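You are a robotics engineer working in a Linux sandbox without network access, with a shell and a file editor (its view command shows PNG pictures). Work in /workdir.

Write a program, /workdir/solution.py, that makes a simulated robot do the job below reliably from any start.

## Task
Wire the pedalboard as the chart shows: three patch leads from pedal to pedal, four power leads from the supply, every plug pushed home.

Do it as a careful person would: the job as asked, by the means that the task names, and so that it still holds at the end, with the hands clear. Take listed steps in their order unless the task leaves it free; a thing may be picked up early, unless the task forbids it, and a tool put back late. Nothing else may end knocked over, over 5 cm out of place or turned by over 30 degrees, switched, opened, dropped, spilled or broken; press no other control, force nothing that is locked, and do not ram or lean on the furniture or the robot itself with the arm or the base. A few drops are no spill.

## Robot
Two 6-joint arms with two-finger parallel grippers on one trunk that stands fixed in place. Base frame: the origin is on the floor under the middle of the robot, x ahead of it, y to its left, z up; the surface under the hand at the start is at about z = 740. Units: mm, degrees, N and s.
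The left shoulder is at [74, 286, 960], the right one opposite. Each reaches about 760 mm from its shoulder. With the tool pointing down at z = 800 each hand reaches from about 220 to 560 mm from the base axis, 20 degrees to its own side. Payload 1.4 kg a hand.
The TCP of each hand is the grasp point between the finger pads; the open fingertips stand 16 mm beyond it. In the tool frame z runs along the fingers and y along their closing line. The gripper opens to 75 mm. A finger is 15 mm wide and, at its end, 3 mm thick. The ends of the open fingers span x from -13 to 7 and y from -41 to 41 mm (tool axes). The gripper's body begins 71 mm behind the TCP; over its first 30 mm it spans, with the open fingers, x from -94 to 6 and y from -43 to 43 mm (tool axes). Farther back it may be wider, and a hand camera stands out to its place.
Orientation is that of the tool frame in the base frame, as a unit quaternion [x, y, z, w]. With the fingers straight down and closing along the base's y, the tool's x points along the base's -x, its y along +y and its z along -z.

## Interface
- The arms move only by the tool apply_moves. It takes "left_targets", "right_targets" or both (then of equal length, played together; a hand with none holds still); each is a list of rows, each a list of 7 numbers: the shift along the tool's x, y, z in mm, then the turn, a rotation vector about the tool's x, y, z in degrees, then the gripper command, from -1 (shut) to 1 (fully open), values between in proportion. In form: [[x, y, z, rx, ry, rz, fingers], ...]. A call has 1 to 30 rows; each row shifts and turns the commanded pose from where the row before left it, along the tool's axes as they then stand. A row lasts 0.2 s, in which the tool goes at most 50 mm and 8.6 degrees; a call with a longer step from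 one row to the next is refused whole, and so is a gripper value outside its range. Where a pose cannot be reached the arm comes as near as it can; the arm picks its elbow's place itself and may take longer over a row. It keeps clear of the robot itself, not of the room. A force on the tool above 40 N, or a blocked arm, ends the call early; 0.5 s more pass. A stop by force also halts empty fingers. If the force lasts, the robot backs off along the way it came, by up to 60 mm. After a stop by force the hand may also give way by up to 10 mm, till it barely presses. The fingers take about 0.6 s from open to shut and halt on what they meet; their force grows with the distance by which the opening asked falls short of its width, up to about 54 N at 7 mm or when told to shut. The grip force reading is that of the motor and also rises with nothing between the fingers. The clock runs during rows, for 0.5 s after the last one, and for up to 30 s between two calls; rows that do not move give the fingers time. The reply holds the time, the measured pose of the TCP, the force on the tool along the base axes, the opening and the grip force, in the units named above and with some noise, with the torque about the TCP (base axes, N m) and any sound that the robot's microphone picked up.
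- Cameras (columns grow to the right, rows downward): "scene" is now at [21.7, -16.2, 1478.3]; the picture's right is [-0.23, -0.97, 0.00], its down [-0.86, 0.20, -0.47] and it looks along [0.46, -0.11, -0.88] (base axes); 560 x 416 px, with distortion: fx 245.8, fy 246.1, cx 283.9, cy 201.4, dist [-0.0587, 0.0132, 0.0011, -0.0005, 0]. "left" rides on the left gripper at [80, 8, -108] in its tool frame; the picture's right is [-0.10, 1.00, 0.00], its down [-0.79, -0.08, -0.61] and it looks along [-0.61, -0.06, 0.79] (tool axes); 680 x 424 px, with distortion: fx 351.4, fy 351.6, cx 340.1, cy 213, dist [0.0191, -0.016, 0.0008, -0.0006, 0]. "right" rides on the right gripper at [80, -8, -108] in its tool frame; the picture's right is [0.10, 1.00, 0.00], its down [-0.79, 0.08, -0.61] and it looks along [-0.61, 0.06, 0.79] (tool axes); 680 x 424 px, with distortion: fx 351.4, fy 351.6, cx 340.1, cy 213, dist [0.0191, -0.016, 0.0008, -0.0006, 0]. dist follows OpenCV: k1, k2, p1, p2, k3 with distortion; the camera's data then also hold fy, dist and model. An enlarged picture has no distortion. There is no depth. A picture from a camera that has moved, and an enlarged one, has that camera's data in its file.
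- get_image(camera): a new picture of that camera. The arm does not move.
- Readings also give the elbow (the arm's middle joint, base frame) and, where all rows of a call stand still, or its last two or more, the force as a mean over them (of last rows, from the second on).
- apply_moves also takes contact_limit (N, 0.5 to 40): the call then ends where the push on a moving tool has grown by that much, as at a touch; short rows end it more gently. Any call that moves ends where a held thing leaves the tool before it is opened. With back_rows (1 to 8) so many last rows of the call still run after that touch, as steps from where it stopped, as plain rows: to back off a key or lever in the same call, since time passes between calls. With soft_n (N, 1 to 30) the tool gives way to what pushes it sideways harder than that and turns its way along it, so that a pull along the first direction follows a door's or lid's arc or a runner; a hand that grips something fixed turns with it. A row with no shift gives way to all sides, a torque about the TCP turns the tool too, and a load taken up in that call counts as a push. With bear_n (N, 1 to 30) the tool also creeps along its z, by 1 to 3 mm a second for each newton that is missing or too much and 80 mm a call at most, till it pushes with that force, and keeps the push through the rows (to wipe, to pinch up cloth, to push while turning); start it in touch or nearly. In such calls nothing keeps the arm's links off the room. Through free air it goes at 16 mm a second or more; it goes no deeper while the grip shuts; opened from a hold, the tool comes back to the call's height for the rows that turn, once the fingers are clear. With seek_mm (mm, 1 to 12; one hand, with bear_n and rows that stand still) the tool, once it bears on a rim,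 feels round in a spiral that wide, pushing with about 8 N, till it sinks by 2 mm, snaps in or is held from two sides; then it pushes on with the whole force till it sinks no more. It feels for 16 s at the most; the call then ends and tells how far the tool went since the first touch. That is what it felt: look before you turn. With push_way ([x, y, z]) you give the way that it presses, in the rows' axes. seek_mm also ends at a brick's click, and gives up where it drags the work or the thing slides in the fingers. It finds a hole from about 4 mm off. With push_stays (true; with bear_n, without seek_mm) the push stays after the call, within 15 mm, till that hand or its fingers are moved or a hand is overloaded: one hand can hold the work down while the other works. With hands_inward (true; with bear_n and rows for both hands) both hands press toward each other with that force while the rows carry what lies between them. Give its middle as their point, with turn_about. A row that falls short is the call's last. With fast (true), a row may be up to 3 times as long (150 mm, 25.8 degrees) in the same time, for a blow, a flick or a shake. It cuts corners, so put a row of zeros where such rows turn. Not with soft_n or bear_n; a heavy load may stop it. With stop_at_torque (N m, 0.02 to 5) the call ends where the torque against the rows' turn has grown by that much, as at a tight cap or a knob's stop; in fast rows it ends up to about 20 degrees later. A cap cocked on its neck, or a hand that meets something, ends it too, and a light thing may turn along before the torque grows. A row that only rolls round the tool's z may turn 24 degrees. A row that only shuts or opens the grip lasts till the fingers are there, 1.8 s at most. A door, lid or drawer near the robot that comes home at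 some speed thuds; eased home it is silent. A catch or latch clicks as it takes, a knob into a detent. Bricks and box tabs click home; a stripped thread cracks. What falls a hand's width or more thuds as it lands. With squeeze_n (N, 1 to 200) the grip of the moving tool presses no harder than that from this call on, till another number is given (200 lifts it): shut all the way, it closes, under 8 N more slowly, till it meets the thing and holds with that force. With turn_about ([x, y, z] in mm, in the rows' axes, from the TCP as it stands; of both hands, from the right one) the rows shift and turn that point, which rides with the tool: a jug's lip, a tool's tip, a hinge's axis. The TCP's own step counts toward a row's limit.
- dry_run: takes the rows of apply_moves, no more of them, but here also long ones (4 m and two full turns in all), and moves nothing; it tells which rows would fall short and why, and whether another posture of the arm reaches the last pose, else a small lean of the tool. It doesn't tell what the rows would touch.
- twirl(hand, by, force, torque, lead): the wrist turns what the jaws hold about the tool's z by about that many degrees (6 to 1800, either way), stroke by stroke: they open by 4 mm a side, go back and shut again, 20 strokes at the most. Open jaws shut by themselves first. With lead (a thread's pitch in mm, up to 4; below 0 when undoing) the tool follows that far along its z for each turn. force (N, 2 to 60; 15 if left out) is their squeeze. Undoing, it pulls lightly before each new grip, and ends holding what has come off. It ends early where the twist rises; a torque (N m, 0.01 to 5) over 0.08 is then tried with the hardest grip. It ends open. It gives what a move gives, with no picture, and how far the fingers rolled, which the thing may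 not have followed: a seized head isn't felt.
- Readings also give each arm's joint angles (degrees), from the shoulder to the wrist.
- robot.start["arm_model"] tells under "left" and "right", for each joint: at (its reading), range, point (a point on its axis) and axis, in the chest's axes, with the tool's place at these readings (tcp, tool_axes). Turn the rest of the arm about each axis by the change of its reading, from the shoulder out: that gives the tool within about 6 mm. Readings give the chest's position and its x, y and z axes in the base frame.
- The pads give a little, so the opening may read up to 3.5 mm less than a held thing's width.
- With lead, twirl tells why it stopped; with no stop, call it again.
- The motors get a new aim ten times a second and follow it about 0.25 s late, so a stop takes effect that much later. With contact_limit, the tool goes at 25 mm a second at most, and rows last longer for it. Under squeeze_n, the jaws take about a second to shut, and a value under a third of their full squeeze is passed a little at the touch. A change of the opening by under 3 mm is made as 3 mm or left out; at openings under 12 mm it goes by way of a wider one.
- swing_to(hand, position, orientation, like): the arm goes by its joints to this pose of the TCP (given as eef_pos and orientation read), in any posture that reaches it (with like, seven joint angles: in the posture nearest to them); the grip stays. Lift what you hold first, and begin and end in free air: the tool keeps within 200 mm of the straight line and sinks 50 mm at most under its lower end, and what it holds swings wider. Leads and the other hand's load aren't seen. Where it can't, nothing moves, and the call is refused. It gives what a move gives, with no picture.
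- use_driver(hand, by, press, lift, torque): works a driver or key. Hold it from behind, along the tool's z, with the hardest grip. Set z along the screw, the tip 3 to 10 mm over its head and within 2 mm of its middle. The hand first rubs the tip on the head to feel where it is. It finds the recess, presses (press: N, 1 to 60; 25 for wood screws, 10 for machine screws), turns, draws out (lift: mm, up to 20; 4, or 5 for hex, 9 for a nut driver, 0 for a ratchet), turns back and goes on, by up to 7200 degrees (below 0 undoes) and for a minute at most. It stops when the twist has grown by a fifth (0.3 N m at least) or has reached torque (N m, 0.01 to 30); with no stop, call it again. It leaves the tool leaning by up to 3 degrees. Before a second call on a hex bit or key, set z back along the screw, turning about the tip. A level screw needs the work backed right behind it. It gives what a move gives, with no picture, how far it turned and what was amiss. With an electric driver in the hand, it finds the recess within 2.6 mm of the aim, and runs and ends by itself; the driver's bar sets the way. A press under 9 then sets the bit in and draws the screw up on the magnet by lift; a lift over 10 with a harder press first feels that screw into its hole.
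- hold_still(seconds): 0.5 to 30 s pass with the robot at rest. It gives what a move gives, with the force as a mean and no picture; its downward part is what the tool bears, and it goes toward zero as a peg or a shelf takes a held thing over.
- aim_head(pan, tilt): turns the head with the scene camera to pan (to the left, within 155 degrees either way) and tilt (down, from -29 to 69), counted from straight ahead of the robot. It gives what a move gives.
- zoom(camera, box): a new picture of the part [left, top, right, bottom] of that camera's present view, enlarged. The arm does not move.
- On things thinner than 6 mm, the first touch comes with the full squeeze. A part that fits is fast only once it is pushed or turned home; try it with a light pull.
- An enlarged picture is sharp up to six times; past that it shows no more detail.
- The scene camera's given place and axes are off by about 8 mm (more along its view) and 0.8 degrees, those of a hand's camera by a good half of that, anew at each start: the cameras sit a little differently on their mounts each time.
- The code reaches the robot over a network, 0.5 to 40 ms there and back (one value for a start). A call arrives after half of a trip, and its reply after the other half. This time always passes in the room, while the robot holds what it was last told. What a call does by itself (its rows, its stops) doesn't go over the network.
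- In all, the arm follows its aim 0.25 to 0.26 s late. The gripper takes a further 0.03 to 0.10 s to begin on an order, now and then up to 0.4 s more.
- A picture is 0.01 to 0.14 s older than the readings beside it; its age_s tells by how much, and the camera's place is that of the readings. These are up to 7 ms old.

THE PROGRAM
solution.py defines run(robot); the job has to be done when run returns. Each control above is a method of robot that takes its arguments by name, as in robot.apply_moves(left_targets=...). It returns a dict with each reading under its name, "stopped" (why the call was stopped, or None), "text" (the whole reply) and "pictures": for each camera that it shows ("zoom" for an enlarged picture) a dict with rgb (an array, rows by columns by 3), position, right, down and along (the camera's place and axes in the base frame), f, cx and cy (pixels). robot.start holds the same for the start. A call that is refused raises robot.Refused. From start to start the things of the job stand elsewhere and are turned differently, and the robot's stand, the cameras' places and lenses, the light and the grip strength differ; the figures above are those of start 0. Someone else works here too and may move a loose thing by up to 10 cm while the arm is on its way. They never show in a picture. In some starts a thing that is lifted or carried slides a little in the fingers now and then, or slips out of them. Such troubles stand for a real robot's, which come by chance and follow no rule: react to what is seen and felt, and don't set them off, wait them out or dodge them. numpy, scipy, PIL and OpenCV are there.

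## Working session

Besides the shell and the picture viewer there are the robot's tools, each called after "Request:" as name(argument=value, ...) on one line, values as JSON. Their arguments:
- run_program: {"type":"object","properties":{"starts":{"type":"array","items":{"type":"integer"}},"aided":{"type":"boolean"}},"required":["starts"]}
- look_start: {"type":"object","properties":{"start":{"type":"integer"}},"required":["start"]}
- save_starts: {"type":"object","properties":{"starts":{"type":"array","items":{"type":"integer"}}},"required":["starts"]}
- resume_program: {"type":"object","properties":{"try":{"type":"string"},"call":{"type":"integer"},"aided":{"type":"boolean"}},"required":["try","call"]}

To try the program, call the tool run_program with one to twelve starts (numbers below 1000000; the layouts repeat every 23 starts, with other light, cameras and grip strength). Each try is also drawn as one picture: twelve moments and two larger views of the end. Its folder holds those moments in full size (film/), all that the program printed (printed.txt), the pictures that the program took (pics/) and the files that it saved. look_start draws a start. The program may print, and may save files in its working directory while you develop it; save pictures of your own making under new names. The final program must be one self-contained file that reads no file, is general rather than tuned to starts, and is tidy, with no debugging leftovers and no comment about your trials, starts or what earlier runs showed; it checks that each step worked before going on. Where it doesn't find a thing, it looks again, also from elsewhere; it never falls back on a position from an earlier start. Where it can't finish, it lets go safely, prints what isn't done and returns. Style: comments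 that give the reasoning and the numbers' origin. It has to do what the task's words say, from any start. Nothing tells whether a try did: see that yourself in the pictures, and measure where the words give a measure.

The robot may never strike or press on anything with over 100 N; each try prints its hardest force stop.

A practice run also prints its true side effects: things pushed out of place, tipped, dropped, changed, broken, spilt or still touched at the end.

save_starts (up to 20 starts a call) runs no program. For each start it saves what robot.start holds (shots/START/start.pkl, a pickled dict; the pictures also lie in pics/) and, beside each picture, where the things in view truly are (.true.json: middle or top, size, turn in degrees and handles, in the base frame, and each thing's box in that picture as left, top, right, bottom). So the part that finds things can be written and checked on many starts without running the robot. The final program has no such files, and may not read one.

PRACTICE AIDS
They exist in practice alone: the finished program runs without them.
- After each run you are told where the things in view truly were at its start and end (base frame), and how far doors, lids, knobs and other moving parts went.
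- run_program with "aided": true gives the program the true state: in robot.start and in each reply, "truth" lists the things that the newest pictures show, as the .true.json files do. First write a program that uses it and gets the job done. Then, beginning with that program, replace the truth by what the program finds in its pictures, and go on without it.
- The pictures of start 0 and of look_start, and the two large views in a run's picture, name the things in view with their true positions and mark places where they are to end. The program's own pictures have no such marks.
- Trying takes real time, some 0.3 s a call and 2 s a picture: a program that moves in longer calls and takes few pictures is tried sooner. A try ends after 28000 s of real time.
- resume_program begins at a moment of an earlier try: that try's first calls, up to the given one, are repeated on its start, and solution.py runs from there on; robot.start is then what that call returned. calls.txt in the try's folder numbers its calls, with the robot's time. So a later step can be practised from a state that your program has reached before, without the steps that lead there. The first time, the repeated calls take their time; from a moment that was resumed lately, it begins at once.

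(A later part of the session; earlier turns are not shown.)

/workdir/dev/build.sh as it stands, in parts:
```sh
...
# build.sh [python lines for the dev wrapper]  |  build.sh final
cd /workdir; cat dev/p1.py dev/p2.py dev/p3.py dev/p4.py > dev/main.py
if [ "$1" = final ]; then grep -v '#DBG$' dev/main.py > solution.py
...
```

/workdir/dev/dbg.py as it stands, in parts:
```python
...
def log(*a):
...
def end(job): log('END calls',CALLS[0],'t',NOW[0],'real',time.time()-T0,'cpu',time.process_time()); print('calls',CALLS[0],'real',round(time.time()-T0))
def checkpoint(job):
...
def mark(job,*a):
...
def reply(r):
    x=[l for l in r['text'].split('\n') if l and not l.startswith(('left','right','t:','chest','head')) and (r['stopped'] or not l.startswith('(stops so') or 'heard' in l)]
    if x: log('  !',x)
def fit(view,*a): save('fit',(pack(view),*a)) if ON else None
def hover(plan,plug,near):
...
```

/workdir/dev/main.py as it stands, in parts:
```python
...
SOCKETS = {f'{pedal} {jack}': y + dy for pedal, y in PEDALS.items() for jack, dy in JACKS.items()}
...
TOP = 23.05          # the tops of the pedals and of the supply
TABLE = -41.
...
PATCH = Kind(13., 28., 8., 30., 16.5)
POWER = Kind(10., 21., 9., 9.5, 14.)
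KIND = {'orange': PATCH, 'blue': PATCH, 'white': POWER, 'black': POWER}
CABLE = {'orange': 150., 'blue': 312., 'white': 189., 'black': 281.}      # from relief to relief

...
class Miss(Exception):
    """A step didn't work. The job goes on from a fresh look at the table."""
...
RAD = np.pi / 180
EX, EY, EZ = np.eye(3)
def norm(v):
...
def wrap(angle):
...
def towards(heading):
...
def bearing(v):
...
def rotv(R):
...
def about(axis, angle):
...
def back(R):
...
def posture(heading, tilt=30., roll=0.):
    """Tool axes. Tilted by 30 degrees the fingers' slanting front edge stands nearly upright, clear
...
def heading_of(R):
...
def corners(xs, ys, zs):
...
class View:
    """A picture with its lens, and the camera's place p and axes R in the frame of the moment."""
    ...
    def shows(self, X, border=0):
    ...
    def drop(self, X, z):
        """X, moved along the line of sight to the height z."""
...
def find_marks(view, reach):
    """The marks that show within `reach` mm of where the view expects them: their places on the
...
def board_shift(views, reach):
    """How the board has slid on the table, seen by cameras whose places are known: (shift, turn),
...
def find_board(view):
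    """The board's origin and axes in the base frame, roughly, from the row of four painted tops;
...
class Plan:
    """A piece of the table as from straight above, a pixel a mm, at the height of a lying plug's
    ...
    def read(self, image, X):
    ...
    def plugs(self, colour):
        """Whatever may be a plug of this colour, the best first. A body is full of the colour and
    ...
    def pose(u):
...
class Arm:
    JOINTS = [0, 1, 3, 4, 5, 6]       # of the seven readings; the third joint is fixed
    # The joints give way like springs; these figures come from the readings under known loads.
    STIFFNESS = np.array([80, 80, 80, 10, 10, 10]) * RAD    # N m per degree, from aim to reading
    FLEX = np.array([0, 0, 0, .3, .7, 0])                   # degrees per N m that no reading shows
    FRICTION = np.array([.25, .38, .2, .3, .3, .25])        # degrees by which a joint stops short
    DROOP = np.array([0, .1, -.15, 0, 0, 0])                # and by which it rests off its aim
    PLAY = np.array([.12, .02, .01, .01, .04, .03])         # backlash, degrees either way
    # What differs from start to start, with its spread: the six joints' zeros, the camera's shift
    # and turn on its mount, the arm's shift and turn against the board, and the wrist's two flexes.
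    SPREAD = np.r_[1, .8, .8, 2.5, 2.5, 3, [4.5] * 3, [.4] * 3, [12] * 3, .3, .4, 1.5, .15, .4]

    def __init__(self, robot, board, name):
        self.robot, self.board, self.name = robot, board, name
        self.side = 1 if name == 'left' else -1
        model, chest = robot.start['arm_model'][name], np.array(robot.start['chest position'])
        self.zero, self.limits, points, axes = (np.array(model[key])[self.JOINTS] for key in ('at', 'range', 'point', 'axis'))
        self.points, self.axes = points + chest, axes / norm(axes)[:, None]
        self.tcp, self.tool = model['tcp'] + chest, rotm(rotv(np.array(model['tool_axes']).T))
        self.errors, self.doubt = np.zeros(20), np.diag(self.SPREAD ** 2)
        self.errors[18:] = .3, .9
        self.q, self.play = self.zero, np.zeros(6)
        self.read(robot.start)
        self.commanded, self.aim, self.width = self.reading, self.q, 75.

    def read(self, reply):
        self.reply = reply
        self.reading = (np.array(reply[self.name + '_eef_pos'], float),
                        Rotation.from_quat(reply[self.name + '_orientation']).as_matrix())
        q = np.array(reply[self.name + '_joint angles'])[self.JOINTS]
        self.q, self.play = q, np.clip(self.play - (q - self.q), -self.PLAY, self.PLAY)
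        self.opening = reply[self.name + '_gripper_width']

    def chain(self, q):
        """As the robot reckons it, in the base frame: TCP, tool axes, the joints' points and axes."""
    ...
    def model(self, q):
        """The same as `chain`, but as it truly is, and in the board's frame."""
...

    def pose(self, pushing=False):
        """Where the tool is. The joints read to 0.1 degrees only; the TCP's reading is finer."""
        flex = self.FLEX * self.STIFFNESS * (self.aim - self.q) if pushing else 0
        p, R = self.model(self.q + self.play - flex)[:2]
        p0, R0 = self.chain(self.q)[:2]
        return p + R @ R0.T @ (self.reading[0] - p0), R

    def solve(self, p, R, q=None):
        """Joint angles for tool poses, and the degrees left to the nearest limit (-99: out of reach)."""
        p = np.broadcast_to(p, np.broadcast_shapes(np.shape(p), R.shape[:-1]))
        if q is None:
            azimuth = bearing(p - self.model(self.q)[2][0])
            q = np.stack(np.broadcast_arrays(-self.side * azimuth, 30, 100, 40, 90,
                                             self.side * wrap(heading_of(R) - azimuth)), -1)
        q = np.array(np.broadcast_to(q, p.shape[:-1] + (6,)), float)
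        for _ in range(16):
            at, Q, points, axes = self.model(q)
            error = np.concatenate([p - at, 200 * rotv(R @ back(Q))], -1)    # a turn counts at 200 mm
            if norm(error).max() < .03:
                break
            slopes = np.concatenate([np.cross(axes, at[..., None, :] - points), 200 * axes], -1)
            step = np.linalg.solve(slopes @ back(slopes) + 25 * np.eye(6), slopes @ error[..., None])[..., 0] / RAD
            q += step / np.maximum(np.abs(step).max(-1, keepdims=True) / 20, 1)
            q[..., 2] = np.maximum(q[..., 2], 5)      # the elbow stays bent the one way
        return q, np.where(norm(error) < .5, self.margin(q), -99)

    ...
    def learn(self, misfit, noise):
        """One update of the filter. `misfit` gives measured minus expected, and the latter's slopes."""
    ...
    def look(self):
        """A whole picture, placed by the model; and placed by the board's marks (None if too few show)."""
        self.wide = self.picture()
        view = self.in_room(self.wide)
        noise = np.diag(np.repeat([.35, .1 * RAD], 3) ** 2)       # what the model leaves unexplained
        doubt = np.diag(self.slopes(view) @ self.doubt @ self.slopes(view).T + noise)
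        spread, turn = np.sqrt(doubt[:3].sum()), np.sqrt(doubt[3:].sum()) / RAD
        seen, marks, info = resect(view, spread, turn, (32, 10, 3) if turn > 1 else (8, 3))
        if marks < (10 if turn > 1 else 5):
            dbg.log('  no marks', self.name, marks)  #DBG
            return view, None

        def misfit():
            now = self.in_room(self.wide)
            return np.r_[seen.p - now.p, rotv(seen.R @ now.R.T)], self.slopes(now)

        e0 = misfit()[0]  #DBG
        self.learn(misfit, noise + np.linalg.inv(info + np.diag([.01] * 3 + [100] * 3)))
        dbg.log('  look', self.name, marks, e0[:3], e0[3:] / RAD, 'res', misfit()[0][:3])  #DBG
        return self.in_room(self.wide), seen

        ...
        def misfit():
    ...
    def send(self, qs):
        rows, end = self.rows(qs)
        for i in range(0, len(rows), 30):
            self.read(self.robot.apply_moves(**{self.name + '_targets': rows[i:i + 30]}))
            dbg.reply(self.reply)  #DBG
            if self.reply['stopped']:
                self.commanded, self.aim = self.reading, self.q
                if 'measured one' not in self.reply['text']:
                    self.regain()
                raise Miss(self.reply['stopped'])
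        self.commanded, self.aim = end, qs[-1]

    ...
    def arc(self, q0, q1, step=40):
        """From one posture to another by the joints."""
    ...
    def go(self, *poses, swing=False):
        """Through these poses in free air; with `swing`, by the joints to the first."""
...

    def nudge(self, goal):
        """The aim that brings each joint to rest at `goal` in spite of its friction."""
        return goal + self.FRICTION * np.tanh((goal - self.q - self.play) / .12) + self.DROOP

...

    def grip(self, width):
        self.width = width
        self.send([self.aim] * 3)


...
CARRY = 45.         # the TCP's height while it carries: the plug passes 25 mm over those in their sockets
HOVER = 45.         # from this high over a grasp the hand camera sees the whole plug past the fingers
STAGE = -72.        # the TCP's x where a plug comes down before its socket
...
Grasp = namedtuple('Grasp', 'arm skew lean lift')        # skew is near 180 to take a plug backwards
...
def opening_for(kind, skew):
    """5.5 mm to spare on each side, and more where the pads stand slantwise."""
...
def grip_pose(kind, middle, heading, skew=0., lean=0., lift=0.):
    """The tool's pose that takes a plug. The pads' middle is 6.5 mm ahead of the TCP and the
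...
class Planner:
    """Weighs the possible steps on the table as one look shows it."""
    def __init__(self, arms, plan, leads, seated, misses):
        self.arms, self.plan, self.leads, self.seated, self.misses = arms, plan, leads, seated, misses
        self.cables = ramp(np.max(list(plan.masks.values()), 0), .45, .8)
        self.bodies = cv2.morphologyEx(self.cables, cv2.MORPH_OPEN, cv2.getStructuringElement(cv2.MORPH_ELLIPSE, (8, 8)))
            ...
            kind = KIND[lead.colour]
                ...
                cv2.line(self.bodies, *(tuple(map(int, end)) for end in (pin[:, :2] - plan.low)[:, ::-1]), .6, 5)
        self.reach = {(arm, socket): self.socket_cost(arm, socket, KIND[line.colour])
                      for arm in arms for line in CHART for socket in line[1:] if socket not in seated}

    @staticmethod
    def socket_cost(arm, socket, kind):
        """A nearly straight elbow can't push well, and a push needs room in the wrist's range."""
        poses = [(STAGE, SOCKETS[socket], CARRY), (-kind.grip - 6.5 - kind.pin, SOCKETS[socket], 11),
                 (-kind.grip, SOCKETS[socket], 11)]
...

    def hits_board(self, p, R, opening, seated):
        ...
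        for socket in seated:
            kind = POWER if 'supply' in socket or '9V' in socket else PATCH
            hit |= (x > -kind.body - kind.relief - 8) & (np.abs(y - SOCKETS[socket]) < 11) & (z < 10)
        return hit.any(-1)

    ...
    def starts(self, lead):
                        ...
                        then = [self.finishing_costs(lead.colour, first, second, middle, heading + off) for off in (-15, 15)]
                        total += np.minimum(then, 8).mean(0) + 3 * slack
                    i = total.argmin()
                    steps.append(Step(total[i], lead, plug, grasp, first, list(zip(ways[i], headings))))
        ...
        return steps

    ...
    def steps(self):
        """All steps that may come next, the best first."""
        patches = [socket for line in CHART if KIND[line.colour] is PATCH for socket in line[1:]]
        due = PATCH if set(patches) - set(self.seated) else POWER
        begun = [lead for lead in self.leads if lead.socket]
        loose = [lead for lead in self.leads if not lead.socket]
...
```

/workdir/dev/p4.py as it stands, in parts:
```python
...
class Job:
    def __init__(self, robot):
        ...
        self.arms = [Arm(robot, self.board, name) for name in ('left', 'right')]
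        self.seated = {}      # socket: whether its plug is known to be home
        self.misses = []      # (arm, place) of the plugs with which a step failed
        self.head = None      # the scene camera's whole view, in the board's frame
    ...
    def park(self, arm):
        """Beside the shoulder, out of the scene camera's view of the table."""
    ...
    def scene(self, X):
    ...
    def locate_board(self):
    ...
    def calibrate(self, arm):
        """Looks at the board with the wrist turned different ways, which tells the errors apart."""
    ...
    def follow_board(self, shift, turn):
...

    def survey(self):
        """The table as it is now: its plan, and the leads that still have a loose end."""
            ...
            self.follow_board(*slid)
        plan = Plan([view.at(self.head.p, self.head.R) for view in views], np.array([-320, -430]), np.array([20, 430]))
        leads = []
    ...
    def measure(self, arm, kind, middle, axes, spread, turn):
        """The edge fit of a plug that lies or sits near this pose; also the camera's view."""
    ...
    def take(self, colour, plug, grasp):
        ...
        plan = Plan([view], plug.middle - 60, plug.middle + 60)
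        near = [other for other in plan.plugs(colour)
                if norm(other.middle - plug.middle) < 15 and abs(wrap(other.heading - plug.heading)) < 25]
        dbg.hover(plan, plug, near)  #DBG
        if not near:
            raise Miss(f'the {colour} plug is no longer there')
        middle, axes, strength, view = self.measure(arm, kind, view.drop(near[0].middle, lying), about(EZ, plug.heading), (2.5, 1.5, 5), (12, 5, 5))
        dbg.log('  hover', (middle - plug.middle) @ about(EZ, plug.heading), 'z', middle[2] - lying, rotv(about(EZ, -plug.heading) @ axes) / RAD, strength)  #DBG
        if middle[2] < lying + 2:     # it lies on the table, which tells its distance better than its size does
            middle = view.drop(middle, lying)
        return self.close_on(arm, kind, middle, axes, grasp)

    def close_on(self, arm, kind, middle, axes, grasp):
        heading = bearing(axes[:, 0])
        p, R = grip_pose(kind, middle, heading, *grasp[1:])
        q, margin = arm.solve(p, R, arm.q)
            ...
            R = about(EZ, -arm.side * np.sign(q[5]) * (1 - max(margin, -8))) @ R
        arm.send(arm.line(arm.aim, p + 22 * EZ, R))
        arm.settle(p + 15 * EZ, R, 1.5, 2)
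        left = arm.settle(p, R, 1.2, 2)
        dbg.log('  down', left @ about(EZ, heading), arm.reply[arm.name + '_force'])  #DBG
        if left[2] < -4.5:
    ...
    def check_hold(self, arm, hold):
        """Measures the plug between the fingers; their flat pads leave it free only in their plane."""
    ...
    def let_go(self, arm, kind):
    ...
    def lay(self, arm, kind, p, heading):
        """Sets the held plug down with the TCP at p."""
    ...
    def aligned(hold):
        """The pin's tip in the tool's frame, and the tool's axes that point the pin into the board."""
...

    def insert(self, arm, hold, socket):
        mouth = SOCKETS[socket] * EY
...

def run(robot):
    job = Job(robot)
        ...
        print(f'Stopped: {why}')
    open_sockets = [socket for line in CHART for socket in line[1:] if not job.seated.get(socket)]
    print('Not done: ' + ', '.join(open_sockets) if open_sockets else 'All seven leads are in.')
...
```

View /workdir/dev/m1.png

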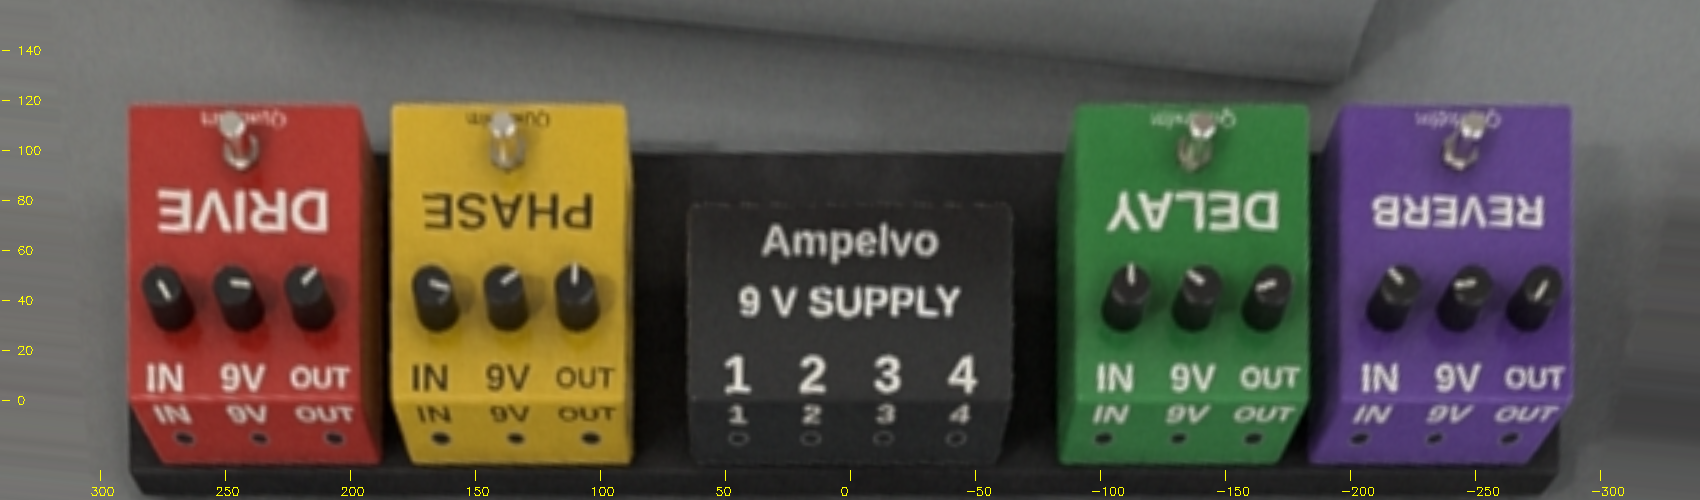

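```bash
cd /workdir; python3 - <<'E'
def sub(s,a,b,n=1):
    assert s.count(a)>=1,a
    return s.replace(a,b)
s=open('dev/p1.py').read()
s=sub(s,"""CABLE = {""","""TAKES = {socket: KIND[line.colour] for line in CHART for socket in line[1:]}
CABLE = {""")
open('dev/p1.py','w').write(s)

s=open('dev/p2.py').read()
s=sub(s,"""    FRICTION = np.array([.25, .38, .2, .3, .3, .25])        # degrees by which a joint stops short
    DROOP = np.array([0, .1, -.15, 0, 0, 0])                # and by which it rests off its aim
""","""    FRICTION = np.array([.12, .25, .25, .3, .22, .15])      # degrees by which a joint stops short, at least
""")
s=sub(s,"""        self.commanded, self.aim, self.width = self.reading, self.q, 75.
""","""        self.commanded, self.aim, self.width = self.reading, self.q, 75.
        self.snaps = 0
""")
s=sub(s,"""        self.q, self.play = q, np.clip""","""        p, _, points, axes = self.chain(q)      # the joints read to 0.1 degrees only; the TCP's reading is finer
        slopes = np.cross(axes, p - points) * RAD
        q = q + slopes @ np.linalg.solve(slopes.T @ slopes + 5 * np.eye(3), self.reading[0] - p)
        self.q, self.play = q, np.clip""")
i=s.index('    def pose(self, pushing'); j=s.index('    def solve(')
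s=s[:i]+'''    def pose(self, pushing=False):
        """Where the tool is."""
        flex = self.FLEX * self.STIFFNESS * (self.aim - self.q) if pushing else 0
        return self.model(self.q + self.play - flex)[:2]

'''+s[j:]
s=sub(s,"""        e0 = misfit()[0]  #DBG
        self.learn(misfit, noise + np.linalg.inv(info + np.diag([.01] * 3 + [100] * 3)))
""","""        noise = noise + np.linalg.inv(info + np.diag([.01] * 3 + [100] * 3))
        error, slopes = misfit()
        e0 = error  #DBG
        chi = error @ np.linalg.solve(slopes @ self.doubt @ slopes.T + noise, error)  #DBG
        if error @ np.linalg.solve(slopes @ self.doubt @ slopes.T + noise, error) < 100:    # else the board has moved
            self.learn(misfit, noise)
""")
s=sub(s,"'res', misfit()[0][:3])","'res', misfit()[0][:3], round(chi))")
s=sub(s,"""            dbg.reply(self.reply)  #DBG
""","""            dbg.reply(self.reply)  #DBG
            self.snaps += 'snap' in self.reply['text']
""")
i=s.index('    def nudge('); j=s.index('    def grip(')
s=s[:i]+'''    def nudge(self, p, R):
        """A short move that makes up for friction and backlash. A joint that goes on the same way
        will lag as it does now; one that turns back will lag on the other side."""
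        short = self.solve(p, R, self.q)[0] - self.q - self.play
        way, lag = np.tanh(short / .1), self.aim - self.q
        slack = np.maximum(self.FRICTION - np.sign(short) * lag, 0) + self.PLAY + np.sign(short) * self.play
        aim = self.aim + short + way * slack
        self.send(self.arc(self.aim, aim, 10) + [aim])

    def settle(self, p, R, within, tries):
        """Brings the tool exactly to a pose close by. Gives what is left of the way."""
        for _ in range(tries):
            at, Q = self.pose()
            dbg.log('     settle', p - at, rotv(R @ Q.T) / RAD)  #DBG
            if norm(p - at) < within and norm(rotv(R @ Q.T)) < RAD:
                break
            self.nudge(p, R)
        return p - self.pose()[0]

    def pressing(self, p, R, point, force):
        """The aim with which the tool stands in this pose and presses on `point` with this force.
        The wrist is so soft that a plain push of 12 N would tip the hand by 20 degrees; so each
        joint is aimed beyond its place by just what its share of the force needs."""
        q = self.solve(p, R, self.q)[0]
        points, axes = self.model(q)[2:]
        return q + np.cross(axes, point - points) @ force / 1000 * (1 / self.STIFFNESS + self.FLEX)

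'''+s[j:]
open('dev/p2.py','w').write(s)

s=open('dev/p3.py').read()
s=sub(s,"""            kind = POWER if 'supply' in socket or '9V' in socket else PATCH
""","""            kind = TAKES[socket]
""")
s=sub(s,"""{(arm, socket): self.socket_cost(arm, socket, KIND[line.colour])
                      for arm in arms for line in CHART for socket in line[1:] if socket not in seated}""","""{(arm, socket): self.socket_cost(arm, socket) for arm in arms for socket in TAKES if socket not in seated}""")
s=sub(s,"""    def socket_cost(arm, socket, kind):
        \"\"\"A nearly straight elbow can't push well, and a push needs room in the wrist's range.\"\"\"
""","""    def socket_cost(arm, socket):
        \"\"\"A nearly straight elbow can't push well, and a push needs room in the wrist's range.\"\"\"
        kind = TAKES[socket]
""")
s=sub(s,"""        patches = [socket for line in CHART if KIND[line.colour] is PATCH for socket in line[1:]]
        due = PATCH if set(patches) - set(self.seated) else POWER
""","""        patches = [socket for socket, kind in TAKES.items() if kind is PATCH]
        due = PATCH if any(KIND[lead.colour] is PATCH for lead in self.leads) else POWER
""")
s=sub(s,"""                        total += np.minimum(then, 8).mean(0) + 3 * slack
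""","""                        total += np.minimum(then, 8).mean(0) + 3 * slack + 10 * self.plan.read(self.plan.off_table, middle)
""")
open('dev/p3.py','w').write(s)

s=open('dev/p4.py').read()
s=sub(s,"""        self.seated = {}      # socket: whether its plug is known to be home
""","""        self.seated = {}      # socket: how far its plug still stands out; 0 is home
        self.steady = 16.     # N that the board takes at the outer patch sockets; it slides at about 19
""")
i=s.index('    def survey(self)'); j=s.index("        plan = Plan([view.at(self.head.p")
s=s[:i]+'''    def watch(self):
        """Two enlarged halves of the table from the head. If the board has moved, its frame follows."""
        for _ in range(3):
            views = [self.scene(corners((-310, 16), ys, (TABLE, TOP))) for ys in ((-420, 12), (-12, 420))]
            slid = board_shift(views, 8)
            dbg.log('slid', slid)  #DBG
            if slid is None:      # it has been moved far: back to the paint
                given = View(self.robot.get_image(camera='scene'))
                origin, axes, _ = find_board(given)
                origin, axes = (origin - given.p) @ given.R @ self.head.R.T + self.head.p, self.head.R @ given.R.T @ axes
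                self.follow_board(origin * [1, 1, 0], bearing(axes[:, 0]))
                continue
            if norm(slid[0]) + 4 * abs(slid[1]) > 1:       # 1 degree is 4 mm at the outer sockets
                self.follow_board(*slid)
            return [view.at(self.head.p, self.head.R) for view in views]
        raise Miss('the pedalboard is out of sight')

    def survey(self):
        """The table as it is now: its plan, and the leads that still have a loose end."""
        views = self.watch()
'''+s[j:]
s=sub(s,"Plan([view.at(self.head.p, self.head.R) for view in views], np","Plan(views, np")
i=s.index("        near = [other for other in plan.plugs"); j=s.index("    def close_on(")
s=s[:i]+'''        near = [other for other in plan.plugs(colour)
                if norm(other.middle - plug.middle) < 25 and abs(wrap(other.heading - plug.heading)) < 25]
        dbg.hover(plan, plug, near)  #DBG
        if not near:
            raise Miss('it no longer lies where it was seen')
        # In this slanting view a plug's outline seems 4 mm farther off than its body is.
        guess = min((other.middle - 4 * towards(heading_of(R)) for other in near), key=lambda at: norm(at - plug.middle))
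        middle, axes, strength, view = self.measure(arm, kind, view.drop(guess, lying), about(EZ, plug.heading), (3, 1.5, 5), (12, 5, 5))
        dbg.log('  hover', (middle - plug.middle) @ about(EZ, plug.heading), (middle - guess) @ about(EZ, plug.heading), 'z', middle[2] - lying, rotv(about(EZ, -plug.heading) @ axes) / RAD, strength)  #DBG
        if 0 < middle[2] - lying < 2.5:     # it lies on the table: better to touch that than to grip too high
            middle = view.drop(middle, lying)
        return self.close_on(arm, kind, middle, axes, grasp)

'''+s[j:]
s=sub(s,"""        arm.send(arm.line(arm.aim, p + 22 * EZ, R))
        arm.settle(p + 15 * EZ, R, 1.5, 2)
        left = arm.settle(p, R, 1.2, 2)
""","""        arm.send(arm.line(arm.aim, p + 19 * EZ, R))
        arm.settle(p + 14 * EZ, R, 2, 3)
        left = arm.settle(p, R, 1.5, 2)
""")
i=s.index("    def insert(self"); j=s.index("def run(robot)")
s=s[:i]+'''    def sight(self, arm, socket):
        """Where the arm has to reckon this socket's mouth, by what its own camera shows."""
        mouth = SOCKETS[socket] * EY
        for again in (False, True):
            view, seen = arm.look()
            if seen:
                target = view.p + view.R @ seen.R.T @ (mouth - seen.p)
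                dbg.log('  target', target - mouth)  #DBG
                if again or norm(target - mouth) < 3:
                    return target
            if not again:
                self.watch()
        raise Miss(f'the hand camera does not see {socket}')

    def insert(self, arm, hold, socket):
        """From above the socket, with a plug in the hand, until it is in."""
        # The mouth guides a pin from 2 mm off. The height is the least sure, so after a miss that
        # is varied first.
        for i, (dy, dz) in enumerate(((0, 0), (0, 0), (0, -1.6), (0, 1.6), (1.6, 0), (-1.6, 0), (0, -3.2), (0, 3.2))):
            if i in (0, 1, 4):
                mouth = self.sight(arm, socket)
            hold = self.check_hold(arm, hold)
            tip, R = self.aligned(hold)
            target = mouth + (0, dy, dz)
            if i == 0:
                arm.go((target + (-16, 0, 18) - R @ tip, R), (target - 9 * EX - R @ tip, R))
            arm.settle(target - 5.5 * EX - R @ tip, R, 1.5, 3)
            for depth in (-4, -2.5, -1):      # small steps, in which no joint has to turn back
                arm.nudge(target + depth * EX - R @ tip, R)
                dbg.log('     step', depth, arm.pose()[0] + arm.pose()[1] @ tip - target)  #DBG
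            dbg.mark(self, arm, hold, target, socket)  #DBG
            if self.push(arm, hold, target, socket):
                return
            arm.go((target - 8 * EX - R @ tip, R))
        raise Miss(f'the pin did not find {socket}')

    def hold_board(self, arm, socket):
        """Presses on the supply's bare top with 25 N, at least 150 mm from the other hand."""
        point = np.array([22, np.clip(SOCKETS[socket] + 190 * arm.side, -45, 45), TOP])
        R = posture(0., 10.)
        p = point - R @ [5, 0, 16]
        arm.width = 0
        arm.go((p + 80 * EZ, R), (p + 8 * EZ, R), swing=True)
        arm.send([arm.pressing(p, R, point, force * np.array([-.15, 0, -1])) for force in (0, 0, 5, 10, 15, 20, 25)])
        dbg.log('  holding', arm.pose(True)[0] - p, arm.reply[arm.name + '_force'])  #DBG

    def push(self, arm, hold, mouth, socket):
        """Pushes the plug in, harder and harder, until it snaps home. False if it misses the hole.

        The push is level, since any side force jams the pin. Each push eases off again, for the
        robot takes a lasting one for a blocked arm."""
        kind, (tip, R) = hold.kind, self.aligned(hold)
        lag, snaps = arm.aim - arm.q, arm.snaps

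        def press(ahead, *forces):
            try:
                arm.send([lag + arm.pressing(mouth + (depth + ahead) * EX - R @ tip, R, mouth, force * EX) for force in forces])
            except Miss:      # the robot has stopped the push, which leaves the plug where it is
                pass
            p, Q = arm.pose(pushing=True)
            dbg.log('    F', max(forces), p + Q @ tip - mouth, rotv(Q @ R.T) / RAD, arm.reply[arm.name + '_force'])  #DBG
            return (p + Q @ tip - mouth)[0]

        # The board slides by turning about its far end, 280 mm from its middle.
        lever = (280 + abs(SOCKETS[socket])) / (280 + SOCKETS['DRIVE OUT'])
        helper, = (other for other in self.arms if other is not arm)
        p, Q = arm.pose()
        depth, force, limit, helped = (p + Q @ tip - mouth)[0], 1.5, self.steady / lever, False
        for _ in range(40):
            before, depth = depth, press(5, *([force] * 2 if force < 6 else [force - 4, *[force] * 4, force - 5, 3]))
            if arm.snaps > snaps:
                depth = press(3, *[.6 * force] * 3, 3)
                break
            if depth > kind.pin + 5:      # the board has slid, or the plug in the fingers
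                self.steady = self.steady if helped else min(self.steady, max((force - 3) * lever, 10))
                break
            if depth > before + (.7 if force == limit else 2.5):
                continue
            if force >= 7 and depth < 2 + kind.pin / 5:
                break
            if force == limit:
                if helped or arm.side * SOCKETS[socket] < 80:    # the other arm can't cross this one
                    break
                helped, limit = True, 30
                self.seated[socket] = kind.pin - depth
                self.hold_board(helper, socket)
            force = min(force + 3, limit)
        press(0, 1.5, 0, 0)
        if helped:
            self.withdraw(helper)
        dbg.log('  pushed', socket, arm.snaps > snaps, force, depth)  #DBG
        if arm.snaps > snaps or depth >= 2 + kind.pin / 5:
            self.seated[socket] = 0 if arm.snaps > snaps else max(kind.pin - depth, 3)
        return socket in self.seated

    def gap(self, arm, socket):
        """How far the plug in this socket stands out. Its body sinks 1 mm into the socket's rim."""
        kind, expected = TAKES[socket], self.seated[socket]
        home = np.array([1 - kind.body / 2, SOCKETS[socket], 0])
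        middle, axes, strength, view = self.measure(arm, kind, home - expected * EX, np.eye(3), (2.5, .7, 2.5), (10, 2, 1.5))
        dbg.log('  seat', socket, middle - home, view.drop(middle, 0) - home, rotv(axes) / RAD, strength)  #DBG
        return (home - view.drop(middle, 0))[0]

    def push_home(self, arm, socket):
        """Takes hold of a plug that stands out of its socket, and pushes it home."""
        kind = TAKES[socket]
        p, R = grip_pose(kind, np.array([-kind.body / 2 - self.seated[socket], SOCKETS[socket], 0]), 0.)
        arm.width = opening_for(kind, 0)
        arm.go((np.r_[p[:2], 70], R), (p + HOVER * EZ, R), swing=True)
        mouth = self.sight(arm, socket)
        gap = np.clip(self.gap(arm, socket), 0, kind.pin)
        try:
            hold = self.close_on(arm, kind, mouth - (kind.body / 2 + gap) * EX, np.eye(3), Grasp(arm, 0., 0., 0.))
        except Miss:
            if arm.opening < 3:       # the plug has fallen out
                del self.seated[socket]
            raise
        p, R = arm.pose()
        self.push(arm, hold, (p + R @ self.aligned(hold)[0]) * [0, 1, 1] + mouth * EX, socket)
        self.let_go(arm, kind)
        if self.seated[socket] and gap < 1:       # it looks home and goes no farther
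            self.seated[socket] = 0

    def inspect(self):
        """Looks at all plugs from close by, and notes those that no longer are home."""
        for arm in self.arms:
            arm.width = 75
            for y in (208 * arm.side, 76 * arm.side):
                arm.go((np.array([-45, y, 65]), posture(0.)), swing=True)
                bare = find_marks(arm.look()[0], 3)[0]
                for socket in [socket for socket in self.seated if abs(SOCKETS[socket] - y) < 62]:
                    if (norm(bare - SOCKETS[socket] * EY) < 1).any():       # the socket's ring shows
                        self.seated[socket] = 3
                    elif (gap := self.gap(arm, socket)) > 2.5:
                        self.seated[socket] = gap
            self.park(arm)

    # The whole job.

    def perform(self, step):
        arm, colour = step.grasp.arm, step.lead.colour
        hold = self.take(colour, step.plug, step.grasp)
        p, R = arm.pose()
        if step.socket is None:
            arm.go((np.r_[p[:2], CARRY - 25], R))
            self.lay(arm, hold.kind, *step.way[0])
            return
        arm.go((p + 25 * EZ, R))
        hold = self.check_hold(arm, hold)
        arm.go((np.r_[p[:2], CARRY], R), *((place, posture(heading)) for place, heading in step.way))
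        self.insert(arm, hold, step.socket)
        self.let_go(arm, hold.kind)

    def withdraw(self, arm):
        p, R = arm.pose()
        arm.go((np.r_[p[:2], max(p[2] + 20, 100)], R))
        self.park(arm)

    def recover(self, arm, in_socket):
        """After a miss: lays down what the hand holds right where it is, for the stiff cable would
        push other leads off the table if it were drawn back."""
        p, R = arm.pose()
        if arm.width == 0 and arm.opening > 3 and p[2] > TABLE + 28 and not in_socket:
            arm.go((np.r_[min(p[0], STAGE), p[1:]], R))
            self.lay(arm, PATCH, np.array([min(p[0], STAGE), p[1], TABLE + 15]), heading_of(R))
        else:
            self.let_go(arm, PATCH)

    def wire(self):
        for arm in self.arms:
            self.park(arm)
        self.locate_board()
        for arm in self.arms:
            self.calibrate(arm)
        self.work()

    def work(self):
        pushes, inspected = [], False
        for _ in range(60):
            dbg.checkpoint(self)  #DBG
            socket = next((socket for socket, gap in self.seated.items() if gap and pushes.count(socket) < 3), None)
            if socket:
                pushes.append(socket)
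                arm = min(self.arms, key=lambda arm: Planner.socket_cost(arm, socket) - np.sign(arm.side * SOCKETS[socket]) * 5)
                try:
                    self.watch()
                    self.push_home(arm, socket)
                except Miss as why:
                    print(f'{socket}: {why}')
                    self.recover(arm, True)
            elif len(self.seated) < len(TAKES):
                plan, leads = self.survey()
                steps = Planner(self.arms, plan, leads, self.seated, self.misses).steps()
                if not steps:
                    raise Miss('no loose plug can be taken')
                step, arm, inspected = steps[0], steps[0].grasp.arm, False
                dbg.step(self, steps)  #DBG
                try:
                    self.perform(step)
                except Miss as why:
                    print(f'{step.lead.colour} plug: {why}')
                    dbg.log('MISS', why)  #DBG
                    self.misses.append((arm, step.plug.middle))
                    self.recover(arm, step.socket in self.seated)
            elif not inspected:
                self.inspect()
                inspected = True
                continue
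            else:
                return
            self.park(arm)


'''+s[j:]
s=sub(s,"if not job.seated.get(socket)]","if job.seated.get(socket) != 0]")
open('dev/p4.py','w').write(s)
s=open('dev/dbg.py').read()
s=sub(s,"""    if x: log('  !',x)""","""    x=[l for l in x if r['stopped'] or not l.startswith('stops so')]
    if x: log('  !',x)""")
open('dev/dbg.py','w').write(s)
E
dev/build.sh "dbg.STOP=8"; cd dev; python3 t6.py 0 | tail -5; python3 -m pyflakes main.py
```

```text
 lead black None 5 (([-168.0 58.0] -99 1.00) ([-121.0 361.0] 77 0.95))
## 0 1.7 1.1
 step 3.90 orange [-179.1 299.1] 74.50 left (0.00 0.00 0.00) DRIVE OUT (6 [-191.1 204.2 0.0] -134.32)
    or 4.87 orange [-222.4 118.8] -101.17 left (0.00 0.00 2.50) PHASE IN (0 [-178.7 240.3 0.0] 133.52)
    or 5.97 orange [-192.5 -37.6] 81.89 right (0.00 0.00 0.00) DRIVE OUT (5 [-169.0 121.4 0.0] -135.82)
python3.13: No module named pyflakes
```

Request:
run_program(starts=[0,1])

```text
start 0: the program ran to its end; ended at 365 s after 245 calls; force stops 0; side effects: none; picture: runs/031_start0/film.png
truly, at the start (base frame, mm): orange patch lead middle [298.0, 83.0, 743.0]; orange patch plug middle [319.0, 184.0, 746.0], turned -54.0 degrees; orange patch plug middle [281.0, -19.0, 747.0], turned 136.0 degrees; orange patch lead middle [313.0, -253.0, 743.0]; orange patch plug middle [321.0, -151.0, 746.0], turned -164.0 degrees; orange patch plug middle [305.0, -356.0, 746.0], turned -164.0 degrees; blue patch lead middle [276.0, 11.0, 743.0]; blue patch plug middle [274.0, 193.0, 746.0], turned 168.0 degrees; blue patch plug middle [278.0, -166.0, 746.0], turned -165.0 degrees; black power lead middle [356.0, 87.0, 742.0]; black power plug middle [372.0, 238.0, 745.0], turned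 -176.0 degrees; black power plug middle [340.0, -64.0, 745.0], turned -176.0 degrees; white power lead middle [441.0, -301.0, 742.0]; white power plug middle [442.0, -192.0, 745.0], turned -167.0 degrees; white power plug middle [440.0, -410.0, 745.0], turned -169.0 degrees; white power lead middle [459.0, 19.0, 742.0]
truly, at the end (base frame, mm): orange patch lead middle [437.0, 76.0, 775.0]; orange patch plug middle [499.0, 94.0, 781.0], turned -85.0 degrees; orange patch plug middle [503.0, 50.0, 781.0], turned -95.0 degrees; orange patch lead middle [458.0, -304.0, 776.0]; orange patch plug middle [519.0, -286.0, 781.0], turned -89.0 degrees; orange patch plug middle [524.0, -330.0, 781.0], turned -125.0 degrees; blue patch lead middle [275.0, 11.0, 743.0]; blue patch plug middle [274.0, 193.0, 746.0], turned -180.0 degrees; blue patch plug middle [278.0, -166.0, 746.0], turned -179.0 degrees; black power lead middle [356.0, 87.0, 742.0]; black power plug middle [372.0, 238.0, 745.0], turned -176.0 degrees; black power plug middle [340.0, -64.0, 745.0], turned -176.0 degrees; white power lead middle [441.0, -301.0, 742.0]; white power plug middle [442.0, -192.0, 745.0], turned -167.0 degrees; white power plug middle [440.0, -410.0, 745.0], turned -169.0 degrees; white power lead middle [459.0, 19.0, 742.0]
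orange plug: out of the left arm's reach
REVERB IN: out of the left arm's reach
REVERB IN: out of the left arm's reach
orange plug: out of the left arm's reach
Stopped: debug stop
Not done: PHASE OUT, DELAY IN, DELAY OUT, REVERB IN, DRIVE 9V, supply 1, PHASE 9V, supply 2, supply 3, DELAY 9V, supply 4, REVERB 9V
calls 245 real 498

start 1: the program ran to its end; ended at 176 s after 116 calls; force stops 0; side effects: none; picture: runs/031_start1/film.png
truly, at the start (base frame, mm): orange patch lead middle [296.0, 222.0, 743.0]; orange patch plug middle [300.0, 325.0, 746.0], turned -161.0 degrees; orange patch plug middle [292.0, 119.0, 746.0], turned -161.0 degrees; orange patch lead middle [312.0, -95.0, 743.0]; orange patch plug middle [326.0, 8.0, 746.0], turned -167.0 degrees; orange patch plug middle [299.0, -197.0, 746.0], turned -167.0 degrees; blue patch lead middle [229.0, -35.0, 743.0]; blue patch plug middle [231.0, 144.0, 746.0], turned -163.0 degrees; blue patch plug middle [227.0, -215.0, 746.0], turned -162.0 degrees; black power lead middle [373.0, 163.0, 742.0]; black power plug middle [381.0, 314.0, 745.0], turned -173.0 degrees; black power plug middle [369.0, 10.0, 745.0], turned -172.0 degrees; white power lead middle [362.0, -177.0, 742.0]; white power plug middle [352.0, -68.0, 745.0], turned -161.0 degrees; white power plug middle [373.0, -285.0, 745.0], turned -163.0 degrees; white power lead middle [409.0, 225.0, 742.0]
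truly, at the end (base frame, mm): orange patch lead middle [374.0, 200.0, 766.0]; orange patch plug middle [471.0, 219.0, 781.0], turned 142.0 degrees; orange patch plug middle [282.0, 156.0, 747.0], turned -178.0 degrees; orange patch lead middle [312.0, -95.0, 743.0]; orange patch plug middle [326.0, 8.0, 746.0], turned -167.0 degrees; orange patch plug middle [299.0, -197.0, 746.0], turned -167.0 degrees; blue patch lead middle [229.0, -35.0, 743.0]; blue patch plug middle [231.0, 144.0, 746.0], turned -163.0 degrees; blue patch plug middle [227.0, -215.0, 746.0], turned -162.0 degrees; black power lead middle [373.0, 163.0, 742.0]; black power plug middle [381.0, 314.0, 745.0], turned -173.0 degrees; black power plug middle [369.0, 10.0, 745.0], turned -172.0 degrees; white power lead middle [362.0, -177.0, 742.0]; white power plug middle [352.0, -68.0, 745.0], turned -161.0 degrees; white power plug middle [373.0, -285.0, 745.0], turned -163.0 degrees; white power lead middle [409.0, 225.0, 742.0]
orange plug: out of the right arm's reach
orange plug: a finger came down on something
Stopped: the left arm did not get where it was sent
Not done: PHASE IN, PHASE OUT, DELAY IN, DELAY OUT, REVERB IN, DRIVE 9V, supply 1, PHASE 9V, supply 2, supply 3, DELAY 9V, supply 4, REVERB 9V
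calls 116 real 212
```

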